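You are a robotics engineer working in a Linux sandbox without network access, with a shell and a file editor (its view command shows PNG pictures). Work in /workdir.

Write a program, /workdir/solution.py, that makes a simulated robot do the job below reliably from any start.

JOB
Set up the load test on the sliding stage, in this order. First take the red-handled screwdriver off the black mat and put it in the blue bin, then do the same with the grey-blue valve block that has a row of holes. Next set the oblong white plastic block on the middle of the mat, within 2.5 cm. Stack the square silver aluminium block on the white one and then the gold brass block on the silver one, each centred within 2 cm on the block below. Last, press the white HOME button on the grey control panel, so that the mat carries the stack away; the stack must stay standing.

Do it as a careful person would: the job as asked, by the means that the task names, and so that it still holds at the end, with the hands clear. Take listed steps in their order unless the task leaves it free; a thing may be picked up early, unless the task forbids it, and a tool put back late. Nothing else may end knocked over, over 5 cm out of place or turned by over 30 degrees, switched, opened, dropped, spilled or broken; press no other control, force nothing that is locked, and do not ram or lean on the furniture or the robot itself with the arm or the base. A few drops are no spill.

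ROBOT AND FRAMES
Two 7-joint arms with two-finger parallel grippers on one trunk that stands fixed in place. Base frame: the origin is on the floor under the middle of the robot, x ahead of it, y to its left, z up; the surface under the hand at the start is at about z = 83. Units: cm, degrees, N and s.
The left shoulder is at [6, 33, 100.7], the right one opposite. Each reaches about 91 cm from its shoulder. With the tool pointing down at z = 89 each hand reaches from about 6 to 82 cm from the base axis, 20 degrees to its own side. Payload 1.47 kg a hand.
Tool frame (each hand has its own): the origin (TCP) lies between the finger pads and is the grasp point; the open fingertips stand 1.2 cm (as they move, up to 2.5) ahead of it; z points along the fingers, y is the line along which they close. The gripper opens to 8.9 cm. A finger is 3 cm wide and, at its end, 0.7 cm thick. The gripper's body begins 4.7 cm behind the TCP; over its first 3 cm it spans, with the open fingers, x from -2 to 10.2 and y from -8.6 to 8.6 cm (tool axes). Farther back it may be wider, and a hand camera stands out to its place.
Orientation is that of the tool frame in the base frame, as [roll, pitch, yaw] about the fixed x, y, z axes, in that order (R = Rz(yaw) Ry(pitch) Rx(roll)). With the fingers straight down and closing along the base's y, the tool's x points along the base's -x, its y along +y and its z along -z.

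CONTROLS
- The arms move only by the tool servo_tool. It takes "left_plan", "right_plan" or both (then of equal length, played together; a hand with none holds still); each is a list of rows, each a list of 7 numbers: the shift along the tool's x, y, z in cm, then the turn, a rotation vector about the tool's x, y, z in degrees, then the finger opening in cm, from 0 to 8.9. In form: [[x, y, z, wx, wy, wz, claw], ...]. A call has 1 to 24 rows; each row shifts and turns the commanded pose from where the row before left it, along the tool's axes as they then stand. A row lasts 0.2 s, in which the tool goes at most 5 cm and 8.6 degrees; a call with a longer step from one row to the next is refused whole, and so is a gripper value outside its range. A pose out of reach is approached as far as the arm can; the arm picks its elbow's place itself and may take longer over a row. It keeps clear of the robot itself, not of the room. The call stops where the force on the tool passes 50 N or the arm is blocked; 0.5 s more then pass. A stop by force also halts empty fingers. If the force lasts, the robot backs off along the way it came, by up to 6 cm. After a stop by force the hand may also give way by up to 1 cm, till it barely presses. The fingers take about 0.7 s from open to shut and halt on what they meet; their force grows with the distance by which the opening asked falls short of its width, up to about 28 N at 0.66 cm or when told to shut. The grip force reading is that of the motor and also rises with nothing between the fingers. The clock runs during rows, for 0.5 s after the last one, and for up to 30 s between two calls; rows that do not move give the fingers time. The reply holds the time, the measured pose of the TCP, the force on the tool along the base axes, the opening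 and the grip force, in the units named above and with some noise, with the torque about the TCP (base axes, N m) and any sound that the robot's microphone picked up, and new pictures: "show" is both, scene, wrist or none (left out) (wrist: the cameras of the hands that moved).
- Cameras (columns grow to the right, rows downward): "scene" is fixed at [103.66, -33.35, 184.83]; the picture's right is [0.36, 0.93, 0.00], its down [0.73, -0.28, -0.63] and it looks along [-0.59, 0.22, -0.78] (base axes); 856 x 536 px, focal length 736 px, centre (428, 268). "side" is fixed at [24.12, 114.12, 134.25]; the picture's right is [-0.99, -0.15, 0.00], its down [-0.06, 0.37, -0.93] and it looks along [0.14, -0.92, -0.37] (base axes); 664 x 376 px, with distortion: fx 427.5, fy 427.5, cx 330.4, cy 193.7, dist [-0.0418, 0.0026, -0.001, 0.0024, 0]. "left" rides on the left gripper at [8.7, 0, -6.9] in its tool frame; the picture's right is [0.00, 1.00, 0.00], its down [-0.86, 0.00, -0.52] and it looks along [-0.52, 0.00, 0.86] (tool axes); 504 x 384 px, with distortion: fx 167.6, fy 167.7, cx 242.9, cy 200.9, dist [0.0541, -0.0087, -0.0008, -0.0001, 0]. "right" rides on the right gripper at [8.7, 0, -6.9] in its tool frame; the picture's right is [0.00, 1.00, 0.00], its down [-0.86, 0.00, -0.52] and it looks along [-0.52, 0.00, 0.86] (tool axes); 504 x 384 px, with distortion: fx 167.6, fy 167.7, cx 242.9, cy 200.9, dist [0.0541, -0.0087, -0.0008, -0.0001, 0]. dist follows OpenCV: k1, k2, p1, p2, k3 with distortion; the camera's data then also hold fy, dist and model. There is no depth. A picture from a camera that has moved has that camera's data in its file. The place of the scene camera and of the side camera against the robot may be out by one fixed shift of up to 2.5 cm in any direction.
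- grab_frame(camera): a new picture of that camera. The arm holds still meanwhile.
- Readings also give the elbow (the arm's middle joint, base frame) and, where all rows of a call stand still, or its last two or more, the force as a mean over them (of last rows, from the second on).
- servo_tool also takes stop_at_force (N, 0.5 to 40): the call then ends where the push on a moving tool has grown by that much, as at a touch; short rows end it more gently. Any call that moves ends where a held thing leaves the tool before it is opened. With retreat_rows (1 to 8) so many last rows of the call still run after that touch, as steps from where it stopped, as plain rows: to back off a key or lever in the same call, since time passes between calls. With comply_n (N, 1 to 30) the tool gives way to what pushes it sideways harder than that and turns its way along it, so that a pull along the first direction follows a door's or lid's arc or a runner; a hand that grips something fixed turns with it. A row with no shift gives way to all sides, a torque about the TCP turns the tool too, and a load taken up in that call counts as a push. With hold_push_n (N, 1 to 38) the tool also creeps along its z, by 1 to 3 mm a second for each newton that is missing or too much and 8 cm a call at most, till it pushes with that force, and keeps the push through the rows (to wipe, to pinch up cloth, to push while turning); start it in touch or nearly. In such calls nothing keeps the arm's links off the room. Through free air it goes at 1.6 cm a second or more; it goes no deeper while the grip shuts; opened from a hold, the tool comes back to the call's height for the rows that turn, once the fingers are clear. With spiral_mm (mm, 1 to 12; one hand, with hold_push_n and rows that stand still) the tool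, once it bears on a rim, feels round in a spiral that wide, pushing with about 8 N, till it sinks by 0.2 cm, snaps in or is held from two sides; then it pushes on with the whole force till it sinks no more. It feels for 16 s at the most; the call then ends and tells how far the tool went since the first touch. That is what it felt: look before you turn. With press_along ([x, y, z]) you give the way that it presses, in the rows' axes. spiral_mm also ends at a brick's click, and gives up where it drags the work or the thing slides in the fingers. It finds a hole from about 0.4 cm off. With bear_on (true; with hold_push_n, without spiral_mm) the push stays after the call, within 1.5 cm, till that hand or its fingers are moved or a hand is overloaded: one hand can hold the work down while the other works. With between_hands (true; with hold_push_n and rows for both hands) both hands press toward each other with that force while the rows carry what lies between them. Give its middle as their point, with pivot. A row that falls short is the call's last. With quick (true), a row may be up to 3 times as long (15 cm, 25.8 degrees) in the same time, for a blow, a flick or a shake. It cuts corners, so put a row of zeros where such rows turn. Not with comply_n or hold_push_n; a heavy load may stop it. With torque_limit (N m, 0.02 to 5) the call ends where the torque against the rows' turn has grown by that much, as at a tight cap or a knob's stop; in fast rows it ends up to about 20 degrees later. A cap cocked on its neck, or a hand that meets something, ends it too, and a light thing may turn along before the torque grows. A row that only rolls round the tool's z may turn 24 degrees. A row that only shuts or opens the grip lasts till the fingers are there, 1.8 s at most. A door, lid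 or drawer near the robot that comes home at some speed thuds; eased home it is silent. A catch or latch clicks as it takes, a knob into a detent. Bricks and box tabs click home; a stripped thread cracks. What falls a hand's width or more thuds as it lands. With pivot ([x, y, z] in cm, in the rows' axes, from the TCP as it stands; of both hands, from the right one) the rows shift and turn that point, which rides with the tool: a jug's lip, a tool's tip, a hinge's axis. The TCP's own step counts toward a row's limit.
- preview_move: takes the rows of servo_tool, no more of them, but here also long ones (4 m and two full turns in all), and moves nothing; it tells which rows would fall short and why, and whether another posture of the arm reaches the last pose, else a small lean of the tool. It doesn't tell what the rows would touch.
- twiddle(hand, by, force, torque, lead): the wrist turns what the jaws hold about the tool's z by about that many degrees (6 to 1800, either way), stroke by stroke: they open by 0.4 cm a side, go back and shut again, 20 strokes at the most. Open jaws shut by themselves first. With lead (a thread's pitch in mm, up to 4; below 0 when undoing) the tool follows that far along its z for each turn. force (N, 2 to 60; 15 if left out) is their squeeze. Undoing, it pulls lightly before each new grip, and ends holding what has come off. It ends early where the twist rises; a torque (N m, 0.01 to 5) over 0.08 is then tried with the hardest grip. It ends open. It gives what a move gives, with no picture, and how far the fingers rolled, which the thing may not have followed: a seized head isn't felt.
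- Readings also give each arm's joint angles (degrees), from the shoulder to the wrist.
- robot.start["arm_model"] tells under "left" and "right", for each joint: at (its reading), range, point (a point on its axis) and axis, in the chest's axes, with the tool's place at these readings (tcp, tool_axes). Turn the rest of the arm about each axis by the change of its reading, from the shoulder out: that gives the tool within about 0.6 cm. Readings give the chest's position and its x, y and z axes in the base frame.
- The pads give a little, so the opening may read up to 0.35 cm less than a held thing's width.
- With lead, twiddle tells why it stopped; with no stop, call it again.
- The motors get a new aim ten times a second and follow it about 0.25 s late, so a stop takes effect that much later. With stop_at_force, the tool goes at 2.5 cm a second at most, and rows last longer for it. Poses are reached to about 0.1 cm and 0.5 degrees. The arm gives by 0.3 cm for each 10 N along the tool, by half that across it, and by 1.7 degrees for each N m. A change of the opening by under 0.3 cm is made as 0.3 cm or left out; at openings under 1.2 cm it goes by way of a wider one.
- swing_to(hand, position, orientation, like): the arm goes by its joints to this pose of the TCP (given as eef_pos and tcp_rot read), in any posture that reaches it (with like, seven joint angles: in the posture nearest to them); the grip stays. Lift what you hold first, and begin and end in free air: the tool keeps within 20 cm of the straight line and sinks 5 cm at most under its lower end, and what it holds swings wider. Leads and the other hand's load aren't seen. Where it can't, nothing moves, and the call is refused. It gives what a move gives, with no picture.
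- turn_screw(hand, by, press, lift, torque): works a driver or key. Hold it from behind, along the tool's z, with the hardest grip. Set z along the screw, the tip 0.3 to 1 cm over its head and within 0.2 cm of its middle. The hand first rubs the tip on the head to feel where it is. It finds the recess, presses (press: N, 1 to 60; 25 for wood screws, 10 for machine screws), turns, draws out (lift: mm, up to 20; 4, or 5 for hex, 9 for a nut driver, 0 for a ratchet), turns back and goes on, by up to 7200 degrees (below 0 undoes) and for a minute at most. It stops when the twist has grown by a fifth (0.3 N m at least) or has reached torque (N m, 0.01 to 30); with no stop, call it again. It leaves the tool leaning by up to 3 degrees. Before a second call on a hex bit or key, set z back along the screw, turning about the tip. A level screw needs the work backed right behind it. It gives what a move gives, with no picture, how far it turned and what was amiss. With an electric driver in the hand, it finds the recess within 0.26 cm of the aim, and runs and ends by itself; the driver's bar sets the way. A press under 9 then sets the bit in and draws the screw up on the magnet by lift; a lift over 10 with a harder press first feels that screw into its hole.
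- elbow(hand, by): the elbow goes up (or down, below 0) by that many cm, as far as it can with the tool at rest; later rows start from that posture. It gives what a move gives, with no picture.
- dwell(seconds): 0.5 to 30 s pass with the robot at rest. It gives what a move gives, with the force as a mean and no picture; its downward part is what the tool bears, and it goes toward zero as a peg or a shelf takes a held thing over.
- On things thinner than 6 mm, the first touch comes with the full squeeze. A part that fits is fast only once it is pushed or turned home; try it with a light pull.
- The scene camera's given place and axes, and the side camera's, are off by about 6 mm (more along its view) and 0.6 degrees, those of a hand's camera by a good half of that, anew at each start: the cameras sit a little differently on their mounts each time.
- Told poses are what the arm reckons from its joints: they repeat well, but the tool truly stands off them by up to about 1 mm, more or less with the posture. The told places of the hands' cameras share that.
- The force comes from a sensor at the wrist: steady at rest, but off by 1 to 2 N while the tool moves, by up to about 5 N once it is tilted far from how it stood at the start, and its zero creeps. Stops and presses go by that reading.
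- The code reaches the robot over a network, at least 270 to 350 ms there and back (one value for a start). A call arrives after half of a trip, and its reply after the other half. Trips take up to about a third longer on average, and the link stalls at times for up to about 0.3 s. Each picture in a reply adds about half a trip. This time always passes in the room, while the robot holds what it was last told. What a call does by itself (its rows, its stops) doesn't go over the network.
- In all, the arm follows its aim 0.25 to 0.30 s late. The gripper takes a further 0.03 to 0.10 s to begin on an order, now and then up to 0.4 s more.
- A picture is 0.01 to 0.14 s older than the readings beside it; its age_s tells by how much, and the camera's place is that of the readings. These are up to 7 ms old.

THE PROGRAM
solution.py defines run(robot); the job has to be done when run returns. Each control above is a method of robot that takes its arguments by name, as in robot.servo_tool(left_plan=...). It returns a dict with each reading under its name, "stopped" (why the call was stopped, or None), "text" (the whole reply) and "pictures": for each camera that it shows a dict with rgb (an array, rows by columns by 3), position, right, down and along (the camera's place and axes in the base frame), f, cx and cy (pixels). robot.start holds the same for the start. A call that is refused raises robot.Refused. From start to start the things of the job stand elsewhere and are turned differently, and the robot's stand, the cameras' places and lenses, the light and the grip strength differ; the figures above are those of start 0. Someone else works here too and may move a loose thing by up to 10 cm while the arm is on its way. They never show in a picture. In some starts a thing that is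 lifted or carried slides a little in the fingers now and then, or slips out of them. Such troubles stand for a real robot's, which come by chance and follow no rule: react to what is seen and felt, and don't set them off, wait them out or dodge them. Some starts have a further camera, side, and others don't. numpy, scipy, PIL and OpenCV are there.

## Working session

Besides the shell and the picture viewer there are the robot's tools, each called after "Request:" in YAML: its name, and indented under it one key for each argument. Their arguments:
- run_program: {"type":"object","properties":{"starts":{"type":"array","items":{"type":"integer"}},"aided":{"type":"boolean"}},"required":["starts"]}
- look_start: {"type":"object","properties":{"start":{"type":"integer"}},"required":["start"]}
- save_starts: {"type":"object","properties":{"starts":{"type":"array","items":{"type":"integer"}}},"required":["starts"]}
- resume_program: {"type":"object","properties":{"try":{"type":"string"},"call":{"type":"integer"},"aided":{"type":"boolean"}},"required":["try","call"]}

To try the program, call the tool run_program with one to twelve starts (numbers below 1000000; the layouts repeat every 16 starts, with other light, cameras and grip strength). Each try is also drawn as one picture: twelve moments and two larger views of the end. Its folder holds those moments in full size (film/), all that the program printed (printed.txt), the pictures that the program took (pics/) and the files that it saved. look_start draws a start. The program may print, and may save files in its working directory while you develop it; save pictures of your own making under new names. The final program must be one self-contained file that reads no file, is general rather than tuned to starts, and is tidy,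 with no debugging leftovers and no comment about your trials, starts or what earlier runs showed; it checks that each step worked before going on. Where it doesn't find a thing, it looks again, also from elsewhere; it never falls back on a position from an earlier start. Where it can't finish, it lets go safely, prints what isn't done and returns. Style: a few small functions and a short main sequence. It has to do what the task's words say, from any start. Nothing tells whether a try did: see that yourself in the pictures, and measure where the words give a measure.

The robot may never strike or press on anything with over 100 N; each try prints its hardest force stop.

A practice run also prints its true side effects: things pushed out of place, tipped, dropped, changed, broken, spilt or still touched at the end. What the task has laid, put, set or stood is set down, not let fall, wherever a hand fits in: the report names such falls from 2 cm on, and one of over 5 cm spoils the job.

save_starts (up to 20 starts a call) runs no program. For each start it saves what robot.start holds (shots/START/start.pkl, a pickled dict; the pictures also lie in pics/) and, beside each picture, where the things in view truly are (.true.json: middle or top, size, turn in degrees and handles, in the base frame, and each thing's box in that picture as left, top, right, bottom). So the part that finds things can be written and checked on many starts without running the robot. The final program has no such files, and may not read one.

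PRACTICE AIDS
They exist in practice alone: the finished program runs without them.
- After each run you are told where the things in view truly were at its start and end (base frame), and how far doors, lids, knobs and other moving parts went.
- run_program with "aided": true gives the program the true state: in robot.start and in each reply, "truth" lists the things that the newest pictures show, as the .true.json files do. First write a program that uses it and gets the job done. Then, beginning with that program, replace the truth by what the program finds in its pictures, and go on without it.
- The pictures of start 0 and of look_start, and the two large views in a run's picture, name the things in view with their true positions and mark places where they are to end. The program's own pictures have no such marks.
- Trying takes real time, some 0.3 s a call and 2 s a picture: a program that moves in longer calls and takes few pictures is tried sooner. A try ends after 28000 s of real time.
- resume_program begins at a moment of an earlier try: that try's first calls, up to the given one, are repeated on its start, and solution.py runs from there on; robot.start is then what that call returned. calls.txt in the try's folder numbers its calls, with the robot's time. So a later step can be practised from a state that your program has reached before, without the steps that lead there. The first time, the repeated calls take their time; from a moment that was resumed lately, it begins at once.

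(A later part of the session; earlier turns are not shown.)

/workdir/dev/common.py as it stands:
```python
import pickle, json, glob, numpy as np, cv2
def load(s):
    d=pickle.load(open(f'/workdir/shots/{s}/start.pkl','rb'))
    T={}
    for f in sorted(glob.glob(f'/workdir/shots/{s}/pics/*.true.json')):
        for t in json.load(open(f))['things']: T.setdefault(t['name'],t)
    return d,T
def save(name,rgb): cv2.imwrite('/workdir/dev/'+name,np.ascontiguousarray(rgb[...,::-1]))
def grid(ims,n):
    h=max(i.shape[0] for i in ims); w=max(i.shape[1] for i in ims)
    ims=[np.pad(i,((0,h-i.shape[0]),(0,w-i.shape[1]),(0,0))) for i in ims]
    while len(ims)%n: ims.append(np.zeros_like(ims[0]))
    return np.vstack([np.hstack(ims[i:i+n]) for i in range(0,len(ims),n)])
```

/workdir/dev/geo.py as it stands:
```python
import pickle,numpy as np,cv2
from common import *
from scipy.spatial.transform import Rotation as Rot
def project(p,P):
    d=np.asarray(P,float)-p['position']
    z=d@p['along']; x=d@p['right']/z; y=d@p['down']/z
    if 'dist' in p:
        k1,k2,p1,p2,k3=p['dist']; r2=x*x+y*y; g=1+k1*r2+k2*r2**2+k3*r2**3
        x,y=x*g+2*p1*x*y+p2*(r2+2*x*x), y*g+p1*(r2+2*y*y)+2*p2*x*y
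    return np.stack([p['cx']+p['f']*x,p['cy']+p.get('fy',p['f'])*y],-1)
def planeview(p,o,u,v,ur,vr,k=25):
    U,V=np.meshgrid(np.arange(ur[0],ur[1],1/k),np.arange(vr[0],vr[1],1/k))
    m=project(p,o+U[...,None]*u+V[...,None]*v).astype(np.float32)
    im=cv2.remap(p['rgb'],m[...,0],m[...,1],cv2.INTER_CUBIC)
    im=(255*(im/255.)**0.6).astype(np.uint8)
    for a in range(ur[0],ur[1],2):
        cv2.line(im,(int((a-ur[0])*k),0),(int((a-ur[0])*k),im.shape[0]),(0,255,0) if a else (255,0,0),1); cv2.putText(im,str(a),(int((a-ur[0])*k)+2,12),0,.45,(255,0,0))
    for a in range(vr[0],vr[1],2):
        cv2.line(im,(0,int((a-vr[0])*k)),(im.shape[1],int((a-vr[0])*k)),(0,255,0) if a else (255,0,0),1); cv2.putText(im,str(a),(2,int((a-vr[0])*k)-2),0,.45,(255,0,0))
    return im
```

Request:
run_program:
  starts: [2,3,5,7,8,12]
  aided: true

```text
start 2: the program ran to its end; ended at 32 s after 14 calls; force stops 0; side effects: none; picture: runs/005_start2/film.png
truly, at the start (base frame, cm): screwdriver middle [71.5, 16.2, 92.6], turned -90.0 degrees; parts bin middle [49.5, 52.3, 86.7], turned 121.0 degrees; valve block middle [61.5, 18.2, 93.5], turned -90.0 degrees; nylon test block middle [46.8, 5.0, 85.0], turned 101.0 degrees; black mat top [69.5, 26.2, 91.5], turned -90.0 degrees; aluminium test block middle [53.4, 24.5, 85.0], turned -158.0 degrees; brass test block middle [60.8, 7.8, 84.7], turned 61.0 degrees; home button middle [32.0, -37.0, 89.6], slid to -0.0 (shut 0.0, open 0.4); teach button middle [37.0, -28.0, 89.6], slid to -0.0 (shut 0.0, open 0.4); jog left button middle [32.0, -28.0, 89.6], slid to -0.0 (shut 0.0, open 0.4); recall button middle [37.0, -32.5, 89.6], slid to -0.0 (shut 0.0, open 0.4); jog right button middle [32.0, -32.5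, 89.6], slid to -0.0 (shut 0.0, open 0.4); reset button middle [37.0, -37.0, 89.6], slid to -0.0 (shut 0.0, open 0.4); 8 mm hex key middle [60.5, -6.0, 83.8], turned -88.0 degrees; speed selector middle [37.2, -42.2, 90.1], turned to 0.0 degrees (shut 0.0, open 60.0); cycle button middle [32.0, -41.5, 89.6], slid to -0.0 (shut 0.0, open 0.4)
truly, at the end (base frame, cm): screwdriver middle [71.5, 16.2, 92.6], turned -90.0 degrees; parts bin middle [49.5, 52.3, 86.7], turned 121.0 degrees; valve block middle [61.5, 18.2, 93.5], turned -90.0 degrees; nylon test block middle [46.8, 5.0, 85.0], turned 101.0 degrees; black mat top [69.5, 26.2, 91.5], turned -90.0 degrees; aluminium test block middle [53.4, 24.5, 85.0], turned -158.0 degrees; brass test block middle [60.8, 7.8, 84.7], turned 61.0 degrees; home button middle [32.0, -37.0, 89.6], slid to -0.0 (shut 0.0, open 0.4); socket head screw middle [65.8, 20.8, 90.8], turned -90.0 degrees; 8 mm hex key middle [60.5, -6.0, 83.8], turned -88.0 degrees; 4 mm hex key middle [63.9, -6.4, 84.8], turned -88.0 degrees; 3.5 mm hex key middle [64.2, -7.2, 84.8], turned -88.0 degrees; 7 mm hex key middle [61.0, -6.9, 83.8], turned -88.0 degrees; socket head screw middle [65.8, 31.6, 90.8], turned -90.0 degrees; 3 mm hex key middle [64.5, -8.2, 84.8], turned -88.0 degrees; hex key holder middle [63.4, -9.6, 84.2], turned -88.0 degrees
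truly, parts that move: home button slides from 0 (shut) to 4 (open) mm: -0 at the start, -0 to -0 on the way, -0 at the end; teach button slides from 0 (shut) to 4 (open) mm: -0 at the start, -0 to -0 on the way, -0 at the end; jog left button slides from 0 (shut) to 4 (open) mm: -0 at the start, -0 to -0 on the way, -0 at the end; recall button slides from 0 (shut) to 4 (open) mm: -0 at the start, -0 to -0 on the way, -0 at the end; jog right button slides from 0 (shut) to 4 (open) mm: -0 at the start, -0 to -0 on the way, -0 at the end; reset button slides from 0 (shut) to 4 (open) mm: -0 at the start, -0 to -0 on the way, -0 at the end; speed selector turns from 0 (shut) to 60 (open) degrees: 0 at the start, 0 to 0 on the way, 0 at the end; cycle button slides from 0 (shut) to 4 (open) mm: -0 at the start, -0 to -0 on the way, -0 at the end
r1 [37.98, -20.05, 114.03] [179.7, -0.1, 150.0] [35.2, -24.4, -9.8, 111.6, -3.7, 92.3, -123.8]
r2 [31.99, -42.01, 112.08] [179.8, 0.3, 90.0] [11.7, -41.2, -18.4, 124.3, -12.3, 95.1, -93.5]
l0 [39.98, 35.0, 114.04] [180.0, 0.0, -139.8] [68.4, -42.4, -43.1, 110.2, -28.0, 102.0, -112.4]
l1 [35.85, 4.94, 107.96] [-180.0, 0.2, -160.2] [88.0, -17.8, -37.8, 112.4, -11.1, 81.9, -107.1]
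l2 [42.09, -11.94, 108.06] [179.9, 0.0, -135.0] [80.2, 26.2, -41.9, 69.7, 17.1, 90.3, -93.6]
l3 [55.47, -1.86, 101.91] [179.9, 9.9, -119.9] [69.3, 35.3, -47.0, 70.4, 15.3, 83.8, -93.4]
l4 [43.53, 18.28, 99.97] [-180.0, 10.3, -165.2] [79.9, -30.8, -46.7, 132.2, -32.8, 66.7, -116.5]
l5 [61.46, 26.13, 111.99] [179.8, -19.8, 0.3] [56.6, 0.5, -48.8, 98.0, -2.5, 62.0, 8.9]
l6 [41.94, 5.11, 110.0] [-179.6, -20.3, -20.3] [72.5, -21.9, -25.9, 120.5, -21.1, 62.4, 33.6]
c nylon test block [43.45, 7.24, 99.92] [179.9, -24.8, -34.1] [72.7, -24.9, -36.1, 140.0, -25.1, 37.6, 18.8]
c aluminium test block [49.57, 25.28, 99.92] [179.8, -25.2, -10.3] [55.4, -30.9, -42.2, 141.6, -33.7, 40.4, 24.5]
c brass test block [57.18, 9.48, 99.98] [179.7, -24.9, -24.7] [77.2, 1.2, -52.8, 119.9, 2.4, 34.6, -1.9]

start 3: the program ran to its end; ended at 34 s after 14 calls; force stops 0; side effects: none; picture: runs/005_start3/film.png
truly, at the start (base frame, cm): screwdriver middle [66.5, 16.2, 92.6], turned -90.0 degrees; parts bin middle [33.7, 50.4, 86.7], turned 63.0 degrees; valve block middle [56.5, 18.2, 93.5], turned -90.0 degrees; nylon test block middle [42.7, -12.0, 85.0], turned 46.0 degrees; black mat top [64.5, 26.2, 91.5], turned -90.0 degrees; aluminium test block middle [55.6, 27.5, 85.0], turned -86.0 degrees; brass test block middle [34.0, -7.7, 84.7], turned 35.0 degrees; home button middle [27.0, -37.0, 89.6], slid to -0.0 (shut 0.0, open 0.4); teach button middle [32.0, -28.0, 89.6], slid to -0.0 (shut 0.0, open 0.4); jog left button middle [27.0, -28.0, 89.6], slid to -0.0 (shut 0.0, open 0.4); recall button middle [32.0, -32.5, 89.6], slid to -0.0 (shut 0.0, open 0.4); jog right button middle [27.0, -32.5, 89.6], slid to -0.0 (shut 0.0, open 0.4)
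truly, at the end (base frame, cm): screwdriver middle [66.5, 16.2, 92.6], turned -90.0 degrees; parts bin middle [33.7, 50.4, 86.7], turned 63.0 degrees; valve block middle [56.5, 18.2, 93.5], turned -90.0 degrees; nylon test block middle [42.7, -12.0, 85.0], turned 46.0 degrees; black mat top [64.5, 26.2, 91.5], turned -90.0 degrees; aluminium test block middle [55.6, 27.5, 85.0], turned -86.0 degrees; brass test block middle [34.0, -7.7, 84.7], turned 35.0 degrees; home button middle [27.0, -37.0, 89.6], slid to -0.0 (shut 0.0, open 0.4); emergency stop middle [28.0, -48.0, 91.1], slid to 0.0 (shut 0.0, open 0.8); teach button middle [32.0, -28.0, 89.6], slid to -0.0 (shut 0.0, open 0.4); jog left button middle [27.0, -28.0, 89.6], slid to -0.0 (shut 0.0, open 0.4); stage power switch middle [37.2, -48.0, 90.1], turned to 60.0 degrees (shut 0.0, open 60.0); speed selector middle [32.2, -42.2, 90.1], turned to 0.0 degrees (shut 0.0, open 60.0); cycle button middle [27.0, -41.5, 89.6], slid to -0.0 (shut 0.0, open 0.4); 8 mm hex key middle [55.5, -6.0, 83.8], turned -88.0 degrees; stage control panel plug middle [36.8, -69.0, 93.0], turned -90.0 degrees
truly, parts that move: home button slides from 0 (shut) to 4 (open) mm: -0 at the start, -0 to -0 on the way, -0 at the end; teach button slides from 0 (shut) to 4 (open) mm: -0 at the start, -0 to -0 on the way, -0 at the end; jog left button slides from 0 (shut) to 4 (open) mm: -0 at the start, -0 to -0 on the way, -0 at the end; recall button slides from 0 (shut) to 4 (open) mm: -0 at the start, -0 to -0 on the way, -0 at the end; jog right button slides from 0 (shut) to 4 (open) mm: -0 at the start, -0 to -0 on the way, -0 at the end; reset button slides from 0 (shut) to 4 (open) mm: -0 at the start, -0 to -0 on the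 way, -0 at the end; speed selector turns from 0 (shut) to 60 (open) degrees: 0 at the start, 0 to 0 on the way, 0 at the end; cycle button slides from 0 (shut) to 4 (open) mm: -0 at the start, -0 to -0 on the way, -0 at the end
r1 [37.98, -20.02, 114.02] [179.8, 0.2, 149.9] [30.1, -24.2, -5.8, 111.8, -2.5, 92.0, -125.2]
r2 [32.05, -42.03, 112.09] [-179.5, 0.1, 89.8] [7.5, -39.7, -16.1, 123.9, -10.4, 95.1, -95.7]
l0 [39.97, 35.01, 114.0] [179.8, -0.2, -139.8] [56.7, -36.0, -38.9, 110.9, -21.7, 98.2, -119.4]
l1 [35.9, 4.87, 107.94] [-179.9, 0.4, -160.2] [72.2, -15.1, -24.9, 112.6, -6.6, 80.9, -111.0]
l2 [42.09, -11.88, 108.1] [180.0, 0.1, -134.9] [70.9, 23.2, -27.4, 70.3, 10.3, 88.9, -89.7]
l3 [50.42, -1.85, 101.91] [179.7, 9.7, -120.1] [67.4, 21.8, -32.2, 83.8, 1.8, 79.0, -83.5]
l4 [38.46, 18.24, 99.86] [-179.9, 10.5, -165.0] [67.4, -35.5, -32.1, 140.1, -28.8, 67.1, -115.2]
l5 [56.49, 26.23, 112.0] [179.9, -20.2, 0.1] [41.9, -11.2, -29.7, 108.8, -10.9, 61.4, 15.4]
l6 [41.95, 4.99, 109.98] [-180.0, -19.8, -19.8] [53.3, -19.3, -10.3, 120.4, -12.7, 60.8, 27.6]
c nylon test block [40.2, -8.93, 100.03] [-179.9, -24.7, -51.0] [61.2, -3.4, -10.3, 124.3, -1.1, 34.3, 0.6]
c aluminium test block [51.65, 27.98, 99.83] [179.4, -25.2, -6.4] [36.0, -22.0, -28.7, 140.1, -17.4, 35.1, 12.4]
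c brass test block [31.82, -4.53, 99.81] [-179.9, -24.6, -55.1] [64.5, -20.0, -8.6, 140.7, -5.8, 34.7, 4.7]

start 5: the program ran to its end; ended at 36 s after 14 calls; force stops 0; side effects: none; picture: runs/005_start5/film.png
truly, at the start (base frame, cm): screwdriver middle [66.5, 11.2, 92.6], turned -90.0 degrees; parts bin middle [48.6, 39.1, 86.7], turned 1.0 degrees; valve block middle [56.5, 13.2, 93.5], turned -90.0 degrees; nylon test block middle [30.4, -4.4, 85.0], turned 143.0 degrees; black mat top [64.5, 21.2, 91.5], turned -90.0 degrees; aluminium test block middle [34.0, 15.2, 85.0], turned -7.0 degrees; brass test block middle [47.5, 3.1, 84.7], turned 89.0 degrees; home button middle [27.0, -42.0, 89.6], slid to -0.0 (shut 0.0, open 0.4); teach button middle [32.0, -33.0, 89.6], slid to -0.0 (shut 0.0, open 0.4); jog left button middle [27.0, -33.0, 89.6], slid to -0.0 (shut 0.0, open 0.4); recall button middle [32.0, -37.5, 89.6], slid to -0.0 (shut 0.0, open 0.4); jog right button middle [27.0, -37.5, 89.6], slid to -0.0 (shut 0.0, open 0.4); reset button middle [32.0, -42.0, 89.6], slid to -0.0 (shut 0.0, open 0.4); 8 mm hex key middle [55.5, -11.0, 83.8], turned -88.0 degrees; hex key holder middle [58.4, -14.6, 84.2], turned -88.0 degrees; 7 mm hex key middle [56.0, -11.9, 83.8], turned -88.0 degrees
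truly, at the end (base frame, cm): screwdriver middle [66.5, 11.2, 92.6], turned -90.0 degrees; parts bin middle [48.6, 39.1, 86.7], turned 1.0 degrees; valve block middle [56.5, 13.2, 93.5], turned -90.0 degrees; nylon test block middle [30.4, -4.4, 85.0], turned 143.0 degrees; black mat top [64.5, 21.2, 91.5], turned -90.0 degrees; aluminium test block middle [34.0, 15.2, 85.0], turned -7.0 degrees; brass test block middle [47.5, 3.1, 84.7], turned 89.0 degrees; home button middle [27.0, -42.0, 89.6], slid to -0.0 (shut 0.0, open 0.4); socket head screw middle [60.8, 15.8, 90.8], turned -90.0 degrees; emergency stop middle [28.0, -53.0, 91.1], slid to 0.0 (shut 0.0, open 0.8); speed selector middle [32.2, -47.2, 90.1], turned to 0.0 degrees (shut 0.0, open 60.0); 8 mm hex key middle [55.5, -11.0, 83.8], turned -88.0 degrees; cycle button middle [27.0, -46.5, 89.6], slid to -0.0 (shut 0.0, open 0.4); stage power switch middle [37.2, -53.0, 90.1], turned to 60.0 degrees (shut 0.0, open 60.0); 4 mm hex key middle [58.9, -11.4, 84.8], turned -88.0 degrees; 7 mm hex key middle [56.0, -11.9, 83.8], turned -88.0 degrees
truly, parts that move: home button slides from 0 (shut) to 4 (open) mm: -0 at the start, -0 to -0 on the way, -0 at the end; teach button slides from 0 (shut) to 4 (open) mm: -0 at the start, -0 to -0 on the way, -0 at the end; jog left button slides from 0 (shut) to 4 (open) mm: -0 at the start, -0 to -0 on the way, -0 at the end; recall button slides from 0 (shut) to 4 (open) mm: -0 at the start, -0 to -0 on the way, -0 at the end; jog right button slides from 0 (shut) to 4 (open) mm: -0 at the start, -0 to -0 on the way, -0 at the end; reset button slides from 0 (shut) to 4 (open) mm: -0 at the start, -0 to -0 on the way, -0 at the end; speed selector turns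 from 0 (shut) to 60 (open) degrees: 0 at the start, 0 to 0 on the way, 0 at the end; cycle button slides from 0 (shut) to 4 (open) mm: -0 at the start, -0 to -0 on the way, -0 at the end
r1 [38.06, -20.01, 113.94] [180.0, -0.2, 150.0] [55.1, -26.5, -23.7, 111.2, -10.2, 93.4, -117.0]
r2 [31.89, -42.01, 112.07] [180.0, 0.0, 90.0] [28.3, -46.0, -27.0, 123.6, -19.3, 98.5, -84.2]
l0 [40.03, 34.97, 113.97] [-179.9, -0.1, -140.2] [48.6, -32.9, -34.8, 111.5, -18.0, 96.2, -123.9]
l1 [36.11, 4.91, 108.02] [179.7, 0.2, -159.6] [63.8, -13.6, -18.0, 111.8, -4.5, 81.3, -112.6]
l2 [41.84, -11.88, 108.12] [179.9, -0.4, -135.1] [65.3, 21.8, -19.3, 70.9, 7.4, 88.5, -88.1]
l3 [50.58, -6.86, 101.99] [-179.9, 10.2, -120.3] [61.9, 28.9, -23.3, 71.7, 1.0, 83.2, -79.4]
l4 [38.37, 13.16, 99.9] [180.0, 10.1, -164.9] [64.7, -26.3, -25.0, 136.0, -21.5, 64.0, -114.6]
l5 [56.57, 21.15, 112.02] [179.8, -19.9, 0.0] [37.5, -7.7, -20.7, 106.1, -9.2, 62.1, 19.4]
l6 [41.97, 5.14, 109.89] [-180.0, -20.0, -20.1] [50.9, -19.6, -8.5, 121.0, -11.9, 60.3, 26.7]
c nylon test block [28.22, -1.03, 99.92] [-179.6, -24.9, -57.1] [65.5, -31.0, -8.2, 149.0, -7.9, 37.0, 5.8]
c aluminium test block [30.57, 17.32, 99.92] [179.8, -24.8, -32.4] [45.6, -62.4, -11.2, 164.1, -15.1, 53.7, 12.0]
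c brass test block [44.24, 5.48, 100.05] [180.0, -25.3, -35.7] [54.9, -18.0, -18.5, 138.1, -10.3, 34.1, 7.6]

start 7: the program ran to its end; ended at 33 s after 14 calls; force stops 0; side effects: none; picture: runs/005_start7/film.png
truly, at the start (base frame, cm): screwdriver middle [66.5, 16.2, 92.6], turned -90.0 degrees; parts bin middle [43.3, 41.4, 86.7], turned -84.0 degrees; valve block middle [56.5, 18.2, 93.5], turned -90.0 degrees; nylon test block middle [42.1, -21.7, 85.0], turned -56.0 degrees; black mat top [64.5, 26.2, 91.5], turned -90.0 degrees; aluminium test block middle [49.7, 12.8, 85.0], turned -160.0 degrees; brass test block middle [30.4, -7.3, 84.7], turned -121.0 degrees; home button middle [27.0, -37.0, 89.6], slid to -0.0 (shut 0.0, open 0.4); teach button middle [32.0, -28.0, 89.6], slid to -0.0 (shut 0.0, open 0.4); jog left button middle [27.0, -28.0, 89.6], slid to -0.0 (shut 0.0, open 0.4); recall button middle [32.0, -32.5, 89.6], slid to -0.0 (shut 0.0, open 0.4); jog right button middle [27.0, -32.5, 89.6], slid to -0.0 (shut 0.0, open 0.4); reset button middle [32.0, -37.0, 89.6], slid to -0.0 (shut 0.0, open 0.4); speed selector middle [32.2, -42.2, 90.1], turned to 0.0 degrees (shut 0.0, open 60.0); cycle button middle [27.0, -41.5, 89.6], slid to -0.0 (shut 0.0, open 0.4)
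truly, at the end (base frame, cm): screwdriver middle [66.5, 16.2, 92.6], turned -90.0 degrees; parts bin middle [43.3, 41.4, 86.7], turned -84.0 degrees; valve block middle [56.5, 18.2, 93.5], turned -90.0 degrees; nylon test block middle [42.1, -21.7, 85.0], turned -56.0 degrees; black mat top [64.5, 26.2, 91.5], turned -90.0 degrees; aluminium test block middle [49.7, 12.8, 85.0], turned -160.0 degrees; brass test block middle [30.4, -7.3, 84.7], turned -121.0 degrees; home button middle [27.0, -37.0, 89.6], slid to -0.0 (shut 0.0, open 0.4); emergency stop middle [28.0, -48.0, 91.1], slid to 0.0 (shut 0.0, open 0.8); jog left button middle [27.0, -28.0, 89.6], slid to -0.0 (shut 0.0, open 0.4); teach button middle [32.0, -28.0, 89.6], slid to -0.0 (shut 0.0, open 0.4); stage power switch middle [37.2, -48.0, 90.1], turned to 60.0 degrees (shut 0.0, open 60.0); speed selector middle [32.2, -42.2, 90.1], turned to 0.0 degrees (shut 0.0, open 60.0); cycle button middle [27.0, -41.5, 89.6], slid to -0.0 (shut 0.0, open 0.4); stage control panel plug middle [36.8, -69.0, 93.0], turned -90.0 degrees; jog right button middle [27.0, -32.5, 89.6], slid to -0.0 (shut 0.0, open 0.4)
truly, parts that move: home button slides from 0 (shut) to 4 (open) mm: -0 at the start, -0 to -0 on the way, -0 at the end; teach button slides from 0 (shut) to 4 (open) mm: -0 at the start, -0 to -0 on the way, -0 at the end; jog left button slides from 0 (shut) to 4 (open) mm: -0 at the start, -0 to -0 on the way, -0 at the end; recall button slides from 0 (shut) to 4 (open) mm: -0 at the start, -0 to -0 on the way, -0 at the end; jog right button slides from 0 (shut) to 4 (open) mm: -0 at the start, -0 to -0 on the way, -0 at the end; reset button slides from 0 (shut) to 4 (open) mm: -0 at the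 start, -0 to -0 on the way, -0 at the end; speed selector turns from 0 (shut) to 60 (open) degrees: 0 at the start, 0 to 0 on the way, 0 at the end; cycle button slides from 0 (shut) to 4 (open) mm: -0 at the start, -0 to -0 on the way, -0 at the end
r1 [38.0, -20.02, 113.96] [-180.0, -0.2, 150.0] [55.6, -26.8, -24.0, 111.3, -10.4, 93.4, -116.7]
r2 [32.01, -42.07, 111.98] [179.7, 0.1, 89.8] [28.7, -46.2, -27.3, 123.8, -19.6, 98.2, -83.7]
l0 [39.98, 35.02, 113.96] [-180.0, -0.2, -139.9] [38.9, -29.7, -29.3, 111.7, -13.9, 94.7, -128.1]
l1 [36.0, 4.93, 107.93] [179.8, 0.0, -159.8] [52.9, -13.2, -8.5, 112.1, -2.0, 81.1, -114.9]
l2 [42.0, -11.93, 108.09] [179.9, 0.3, -134.9] [57.5, 21.5, -8.3, 70.4, 2.8, 88.4, -85.3]
l3 [50.51, -1.81, 101.89] [-179.8, 9.9, -120.1] [53.1, 19.3, -13.7, 84.4, -5.4, 78.4, -78.9]
l4 [38.53, 18.18, 99.94] [-179.9, 10.0, -165.3] [51.4, -31.0, -19.5, 140.4, -19.5, 63.6, -123.5]
l5 [56.5, 26.25, 112.03] [-179.7, -20.1, 0.1] [23.5, -9.6, -13.2, 108.5, -6.8, 61.3, 12.5]
l6 [41.9, 4.98, 110.08] [179.7, -19.8, -20.1] [37.7, -19.2, 2.8, 120.6, -6.4, 60.0, 22.6]
c nylon test block [39.94, -18.36, 100.02] [-179.7, -25.0, -56.5] [45.9, 10.5, 11.3, 108.0, -3.9, 36.7, 2.8]
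c aluminium test block [46.12, 14.48, 99.82] [179.8, -24.9, -25.2] [31.4, -22.9, -6.5, 143.3, -3.8, 34.6, 2.3]
c brass test block [28.4, -3.97, 100.02] [180.0, -25.0, -58.6] [51.8, -25.3, 6.8, 144.8, 5.1, 35.4, -3.6]

start 8: the program ran to its end; ended at 25 s after 14 calls; force stops 0; side effects: none; picture: runs/005_start8/film.png
truly, at the start (base frame, cm): screwdriver middle [66.5, 16.2, 92.6], turned -90.0 degrees; parts bin middle [44.8, 27.8, 86.7], turned -108.0 degrees; valve block middle [56.5, 18.2, 93.5], turned -90.0 degrees; nylon test block middle [24.9, -15.4, 85.0], turned 50.0 degrees; black mat top [64.5, 26.2, 91.5], turned -90.0 degrees; aluminium test block middle [49.0, 5.2, 85.0], turned -59.0 degrees; brass test block middle [36.1, -17.6, 84.7], turned -121.0 degrees; home button middle [27.0, -37.0, 89.6], slid to -0.0 (shut 0.0, open 0.4); teach button middle [32.0, -28.0, 89.6], slid to -0.0 (shut 0.0, open 0.4); jog left button middle [27.0, -28.0, 89.6], slid to -0.0 (shut 0.0, open 0.4); recall button middle [32.0, -32.5, 89.6], slid to -0.0 (shut 0.0, open 0.4); jog right button middle [27.0, -32.5, 89.6], slid to -0.0 (shut 0.0, open 0.4); reset button middle [32.0, -37.0, 89.6], slid to -0.0 (shut 0.0, open 0.4); speed selector middle [32.2, -42.2, 90.1], turned to 0.0 degrees (shut 0.0, open 60.0); cycle button middle [27.0, -41.5, 89.6], slid to -0.0 (shut 0.0, open 0.4); emergency stop middle [28.0, -48.0, 91.1], slid to 0.0 (shut 0.0, open 0.8)
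truly, at the end (base frame, cm): screwdriver middle [66.5, 16.2, 92.6], turned -90.0 degrees; parts bin middle [44.8, 27.8, 86.7], turned -108.0 degrees; valve block middle [56.5, 18.2, 93.5], turned -90.0 degrees; nylon test block middle [24.9, -15.4, 85.0], turned 50.0 degrees; black mat top [64.5, 26.2, 91.5], turned -90.0 degrees; aluminium test block middle [49.0, 5.2, 85.0], turned -59.0 degrees; brass test block middle [36.1, -17.6, 84.7], turned -121.0 degrees; home button middle [27.0, -37.0, 89.6], slid to -0.0 (shut 0.0, open 0.4); emergency stop middle [28.0, -48.0, 91.1], slid to 0.0 (shut 0.0, open 0.8); stage power switch middle [37.2, -48.0, 90.1], turned to 60.0 degrees (shut 0.0, open 60.0); speed selector middle [32.2, -42.2, 90.1], turned to 0.0 degrees (shut 0.0, open 60.0); cycle button middle [27.0, -41.5, 89.6], slid to -0.0 (shut 0.0, open 0.4); stage control panel plug middle [36.7, -69.0, 93.0], turned -90.0 degrees; reset button middle [32.0, -37.0, 89.6], slid to -0.0 (shut 0.0, open 0.4); jog right button middle [27.0, -32.5, 89.6], slid to -0.0 (shut 0.0, open 0.4); recall button middle [32.0, -32.5, 89.6], slid to -0.0 (shut 0.0, open 0.4)
truly, parts that move: home button slides from 0 (shut) to 4 (open) mm: -0 at the start, -0 to -0 on the way, -0 at the end; teach button slides from 0 (shut) to 4 (open) mm: -0 at the start, -0 to -0 on the way, -0 at the end; jog left button slides from 0 (shut) to 4 (open) mm: -0 at the start, -0 to -0 on the way, -0 at the end; recall button slides from 0 (shut) to 4 (open) mm: -0 at the start, -0 to -0 on the way, -0 at the end; jog right button slides from 0 (shut) to 4 (open) mm: -0 at the start, -0 to -0 on the way, -0 at the end; reset button slides from 0 (shut) to 4 (open) mm: -0 at the start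, -0 to -0 on the way, -0 at the end; speed selector turns from 0 (shut) to 60 (open) degrees: 0 at the start, 0 to 0 on the way, 0 at the end; cycle button slides from 0 (shut) to 4 (open) mm: -0 at the start, -0 to -0 on the way, -0 at the end
r1 [38.0, -19.97, 113.95] [-179.9, -0.2, 149.9] [57.1, -26.9, -25.0, 111.2, -10.9, 93.6, -116.0]
r2 [32.1, -42.04, 112.02] [179.6, -0.2, 90.3] [30.0, -46.6, -28.0, 123.6, -20.0, 98.4, -83.5]
l0 [39.93, 34.99, 114.05] [179.9, 0.0, -140.0] [-90.3, -53.1, 45.3, 108.7, 37.0, 109.9, 175.4]
l1 [36.19, 6.52, 108.31] [-179.9, -0.1, -159.2] [-101.3, -97.8, 25.0, 103.2, 80.3, 154.9, 175.2]
l2 [36.3, 6.46, 108.26] [-179.8, -0.2, -159.1] [-101.3, -97.8, 25.2, 103.2, 80.7, 154.8, 175.5]
l3 [36.3, 6.46, 108.27] [-179.8, -0.2, -159.1] [-101.3, -97.8, 25.2, 103.2, 80.7, 154.8, 175.5]
l4 [38.43, 18.29, 100.06] [179.9, 10.1, -164.8] [-98.8, -114.8, 32.3, 131.3, 76.8, 139.8, 153.5]
l5 [40.41, 18.23, 103.25] [-178.3, 7.1, -137.2] [-119.2, -113.5, 18.9, 119.9, 81.0, 155.2, 175.5]
l6 [40.42, 18.23, 103.25] [-178.3, 7.1, -137.2] [-119.2, -113.5, 18.9, 119.9, 81.0, 155.2, 175.5]
c nylon test block [40.41, 18.23, 103.25] [-178.3, 7.1, -137.2] [-119.2, -113.5, 18.9, 119.9, 81.0, 155.2, 175.5]
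c aluminium test block [40.42, 18.23, 103.25] [-178.3, 7.1, -137.2] [-119.2, -113.5, 18.9, 119.9, 81.0, 155.2, 175.5]
c brass test block [40.41, 18.23, 103.25] [-178.3, 7.1, -137.2] [-119.2, -113.5, 18.9, 119.9, 81.0, 155.2, 175.5]

start 12: the program ran to its end; ended at 25 s after 14 calls; force stops 0; side effects: none; picture: runs/005_start12/film.png
truly, at the start (base frame, cm): screwdriver middle [71.5, 11.2, 92.6], turned -90.0 degrees; parts bin middle [51.1, 42.3, 86.7], turned -136.0 degrees; valve block middle [61.5, 13.2, 93.5], turned -90.0 degrees; nylon test block middle [52.0, -28.6, 85.0], turned 12.0 degrees; black mat top [69.5, 21.2, 91.5], turned -90.0 degrees; aluminium test block middle [46.8, -8.8, 85.0], turned -146.0 degrees; brass test block middle [43.1, 12.1, 84.7], turned 76.0 degrees; home button middle [32.0, -42.0, 89.6], slid to -0.0 (shut 0.0, open 0.4); teach button middle [37.0, -33.0, 89.6], slid to -0.0 (shut 0.0, open 0.4); jog left button middle [32.0, -33.0, 89.6], slid to -0.0 (shut 0.0, open 0.4); recall button middle [37.0, -37.5, 89.6], slid to -0.0 (shut 0.0, open 0.4); jog right button middle [32.0, -37.5, 89.6], slid to -0.0 (shut 0.0, open 0.4); linear stage middle [69.8, 51.4, 86.7], turned -90.0 degrees; reset button middle [37.0, -42.0, 89.6], slid to -0.0 (shut 0.0, open 0.4); speed selector middle [37.2, -47.2, 90.1], turned to 0.0 degrees (shut 0.0, open 60.0); cycle button middle [32.0, -46.5, 89.6], slid to -0.0 (shut 0.0, open 0.4)
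truly, at the end (base frame, cm): screwdriver middle [71.5, 11.2, 92.6], turned -90.0 degrees; parts bin middle [51.1, 42.3, 86.7], turned -136.0 degrees; valve block middle [61.5, 13.2, 93.5], turned -90.0 degrees; nylon test block middle [52.0, -28.6, 85.0], turned 12.0 degrees; black mat top [69.5, 21.2, 91.5], turned -90.0 degrees; aluminium test block middle [46.8, -8.8, 85.0], turned -146.0 degrees; brass test block middle [43.1, 12.1, 84.7], turned 76.0 degrees; home button middle [32.0, -42.0, 89.6], slid to -0.0 (shut 0.0, open 0.4); emergency stop middle [33.0, -53.0, 91.1], slid to 0.0 (shut 0.0, open 0.8); cycle button middle [32.0, -46.5, 89.6], slid to -0.0 (shut 0.0, open 0.4); speed selector middle [37.2, -47.2, 90.1], turned to 0.0 degrees (shut 0.0, open 60.0); stage power switch middle [42.2, -53.0, 90.1], turned to 60.0 degrees (shut 0.0, open 60.0); reset button middle [37.0, -42.0, 89.6], slid to -0.0 (shut 0.0, open 0.4); jog right button middle [32.0, -37.5, 89.6], slid to -0.0 (shut 0.0, open 0.4); recall button middle [37.0, -37.5, 89.6], slid to -0.0 (shut 0.0, open 0.4); jog left button middle [32.0, -33.0, 89.6], slid to -0.0 (shut 0.0, open 0.4)
truly, parts that move: home button slides from 0 (shut) to 4 (open) mm: -0 at the start, -0 to -0 on the way, -0 at the end; teach button slides from 0 (shut) to 4 (open) mm: -0 at the start, -0 to -0 on the way, -0 at the end; jog left button slides from 0 (shut) to 4 (open) mm: -0 at the start, -0 to -0 on the way, -0 at the end; recall button slides from 0 (shut) to 4 (open) mm: -0 at the start, -0 to -0 on the way, -0 at the end; jog right button slides from 0 (shut) to 4 (open) mm: -0 at the start, -0 to -0 on the way, -0 at the end; reset button slides from 0 (shut) to 4 (open) mm: -0 at the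 start, -0 to -0 on the way, -0 at the end; speed selector turns from 0 (shut) to 60 (open) degrees: 0 at the start, 0 to 0 on the way, 0 at the end; cycle button slides from 0 (shut) to 4 (open) mm: -0 at the start, -0 to -0 on the way, -0 at the end
r1 [37.93, -20.01, 114.0] [-180.0, 0.1, 149.8] [58.1, -27.5, -25.4, 111.4, -11.5, 93.6, -115.3]
r2 [32.2, -41.99, 111.99] [-179.9, 0.0, 90.3] [30.9, -46.3, -28.4, 123.3, -20.3, 98.8, -83.0]
l0 [39.91, 35.05, 114.02] [179.9, 0.0, -140.1] [-90.3, -53.0, 45.3, 108.8, 37.0, 109.9, 175.2]
l1 [36.33, 6.49, 108.34] [179.7, 0.1, -158.7] [-102.0, -98.0, 24.5, 102.7, 80.6, 155.3, 175.5]
l2 [36.42, 6.49, 108.24] [179.9, 0.0, -158.7] [-102.8, -98.4, 23.9, 102.9, 81.6, 156.1, 175.5]
l3 [36.42, 6.49, 108.24] [-180.0, 0.0, -158.7] [-102.8, -98.4, 23.9, 102.9, 81.6, 156.1, 175.5]
l4 [43.42, 13.24, 100.01] [179.9, 9.8, -165.2] [-98.1, -110.8, 36.9, 120.9, 86.1, 136.1, 165.3]
l5 [44.21, 13.24, 101.25] [-179.3, 9.1, -154.5] [-107.1, -112.3, 29.7, 116.9, 90.0, 143.7, 175.3]
l6 [44.21, 13.24, 101.25] [-179.3, 9.1, -154.5] [-107.1, -112.3, 29.7, 116.9, 90.0, 143.7, 175.3]
c nylon test block [44.21, 13.24, 101.25] [-179.3, 9.1, -154.5] [-107.1, -112.3, 29.7, 116.9, 90.0, 143.7, 175.3]
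c aluminium test block [44.2, 13.24, 101.25] [-179.3, 9.1, -154.5] [-107.1, -112.3, 29.7, 116.9, 90.0, 143.7, 175.3]
c brass test block [44.21, 13.24, 101.25] [-179.3, 9.1, -154.5] [-107.1, -112.3, 29.7, 116.9, 90.0, 143.7, 175.3]
```

```bash
cd /workdir/dev; python3 -c "
from geo import *
V=pickle.load(open('../runs/005_start7/views.pkl','rb'))
save('z.png',grid([v['pic']['rgb'] for v in V],4))
"
```

```text
(no output)
```

View /workdir/dev/z.png

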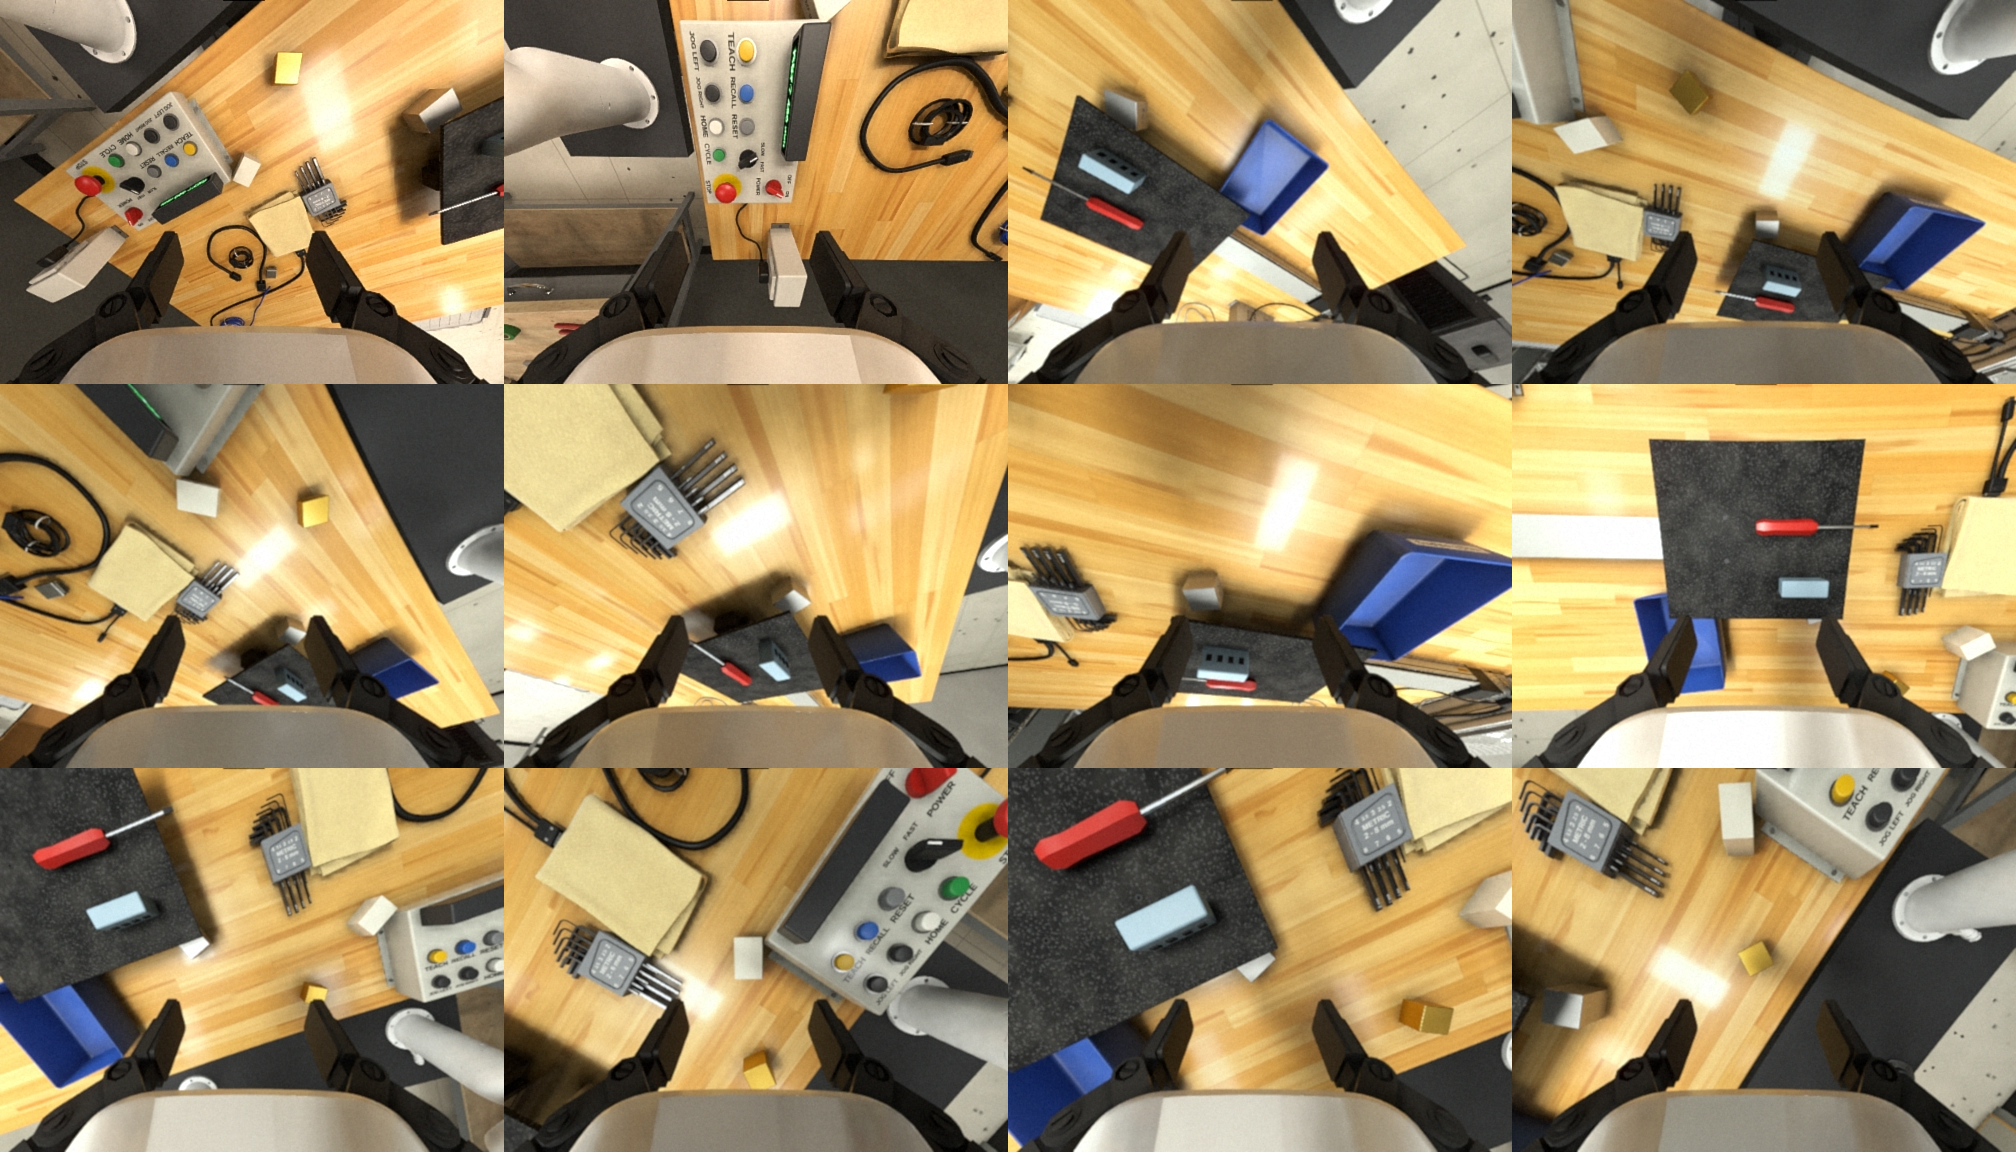

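```bash
cd /workdir/dev; cat > vis0.py <<'E'
import itertools
from collections import namedtuple
import cv2, numpy as np
from scipy.spatial.transform import Rotation
Box = namedtuple("Box", "centre axes size")
def turn(axis, degrees):
    return Rotation.from_rotvec(np.multiply.outer(degrees, np.eye(3)[axis]), degrees=True).as_matrix()
def box(centre, size, yaw=0.0):
    return Box(np.array(centre, float), turn(2, yaw), np.array(size, float))
def yaw_of(b): return np.degrees(np.arctan2(b.axes[1,0], b.axes[0,0]))
class View:
    def __init__(self, picture, tcp, tool, gap, shift=(0,0,0)):
        self.picture, self.tcp, self.tool, self.gap = picture, tcp, tool, gap
        self.eye = picture["position"] + tool @ np.array(shift)
        self.axes = np.array([picture[k] for k in ("right", "down", "along")])
        self.lab = cv2.cvtColor(picture["rgb"].astype(np.float32) / 255, cv2.COLOR_RGB2Lab)
        self.tensor = tensor(self.lab)
    def pixels(self, points):
        p = self.picture
        local = (points - self.eye) @ self.axes.T
        x, y = np.moveaxis(local[..., :2] / np.maximum(local[..., 2:], 1e-3), -1, 0).clip(-2.2,2.2)
        k1, k2, p1, p2, _ = p["dist"]
        r2 = x * x + y * y
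        g = 1 + k1 * r2 + k2 * r2 * r2
        return np.stack([p["cx"] + p["f"] * (x * g + 2 * p1 * x * y + p2 * (r2 + 2 * x * x)),
                         p["cy"] + p["fy"] * (y * g + 2 * p2 * x * y + p1 * (r2 + 2 * y * y))], -1)
def read(image, px):
    m=px.reshape(-1,px.shape[-2],2).astype(np.float32)
    return cv2.remap(image,m,None,cv2.INTER_LINEAR).reshape(px.shape[:-1]+image.shape[2:])
def tensor(lab):
    gy, gx = np.gradient(cv2.GaussianBlur(lab, (0, 0), 0.9), axis=(0, 1))
    return np.dstack([(gx * gx).sum(2), (gx * gy).sum(2), (gy * gy).sum(2)])
def edginess(t, nx, ny, c=1.0):
    across = nx*nx*t[...,0] + 2*nx*ny*t[...,1] + ny*ny*t[...,2]
    return 0.5*np.log((across+c)/(t[...,0]+t[...,2]-across+c))
NORMALS=np.array([[np.roll([0,a,0],k),np.roll([0,0,b],k)] for k in range(3) for a in(-1,1) for b in(-1,1)],float)
ALONG=np.array([np.roll([1,0,0],k) for k in range(3) for _ in range(4)],float)
EDGES=NORMALS.sum(1)[:,None]/2+ALONG[:,None]*np.linspace(-.42,.42,10)[None,:,None]
def outline(view, centres, axes, size, sel=None):
    pts=centres[:,None,None]+np.einsum('nij,ekj->neki',axes,EDGES*size)
    px=view.pixels(pts)
    t=np.gradient(px,axis=2); ln=np.linalg.norm(t,axis=-1); t=t/(ln[...,None]+1e-9)
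    eye=np.einsum('nij,ni->nj',axes,view.eye-centres)
    vis=((np.einsum('efj,nj->nef',NORMALS,eye)-np.abs(NORMALS)@size/2)>0).any(2)
    if sel is not None: vis=vis&sel
    e=edginess(read(view.tensor,px),-t[...,1],t[...,0])
    return e,vis,pts,px,ln
E
cat > data.py <<'E'
import pickle,glob,os,numpy as np
from common import *
from vis0 import *
def toolR(rot): return Rotation.from_euler('xyz',rot,degrees=True).as_matrix()
def tbox(t):
    if 'top' in t: return box(np.array(t['top'])-[0,0,.5],[*t['size'],1],t['yaw'])
    return box(t['centre'],t['size'],t['yaw'])
def start_views():
    for s in sorted(int(x) for x in os.listdir('/workdir/shots')):
        d,T=load(s)
        for h in ['left','right']:
            yield (s,h,'start'),View(d['pictures'][h],np.array(d[h+'_eef_pos']),toolR(d[h+'_tcp_rot']),d[h+'_finger_gap']),T
def run_views():
    for s in [2,3,5,7]:
        T=load(s)[1]
        for v in pickle.load(open(f'/workdir/runs/005_start{s}/views.pkl','rb')):
            yield (s,v['hand'],v['tag']),View(v['pic'],np.array(v['pos']),toolR(v['rot']),v['gap']),T
E
python3 -c "
from data import *
np.set_printoptions(precision=2,suppress=True)
ims=[]
for (s,h,t),v,T in list(start_views())[:12]:
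    im=cv2.resize(v.picture['rgb'],None,fx=3,fy=3,interpolation=cv2.INTER_CUBIC); im=(255*(im/255.)**.6).astype(np.uint8)
    for sg in (-1,1):
        c=v.tcp+v.tool@np.array([0,sg*(v.gap/2+.35),-.3])
        e,vis,pts,px,ln=outline(v,c[None],v.tool[None],np.array([3,.7,3]))
        for p in px[0][vis[0]].reshape(-1,2): cv2.circle(im,tuple(((p+.5)*3-.5).round().astype(int)),1,(0,255,0),-1)
    ims.append(im[660:1060,330:1130])
save('z.png',grid(ims[:6],2))
"
```

```text
(no output)
```

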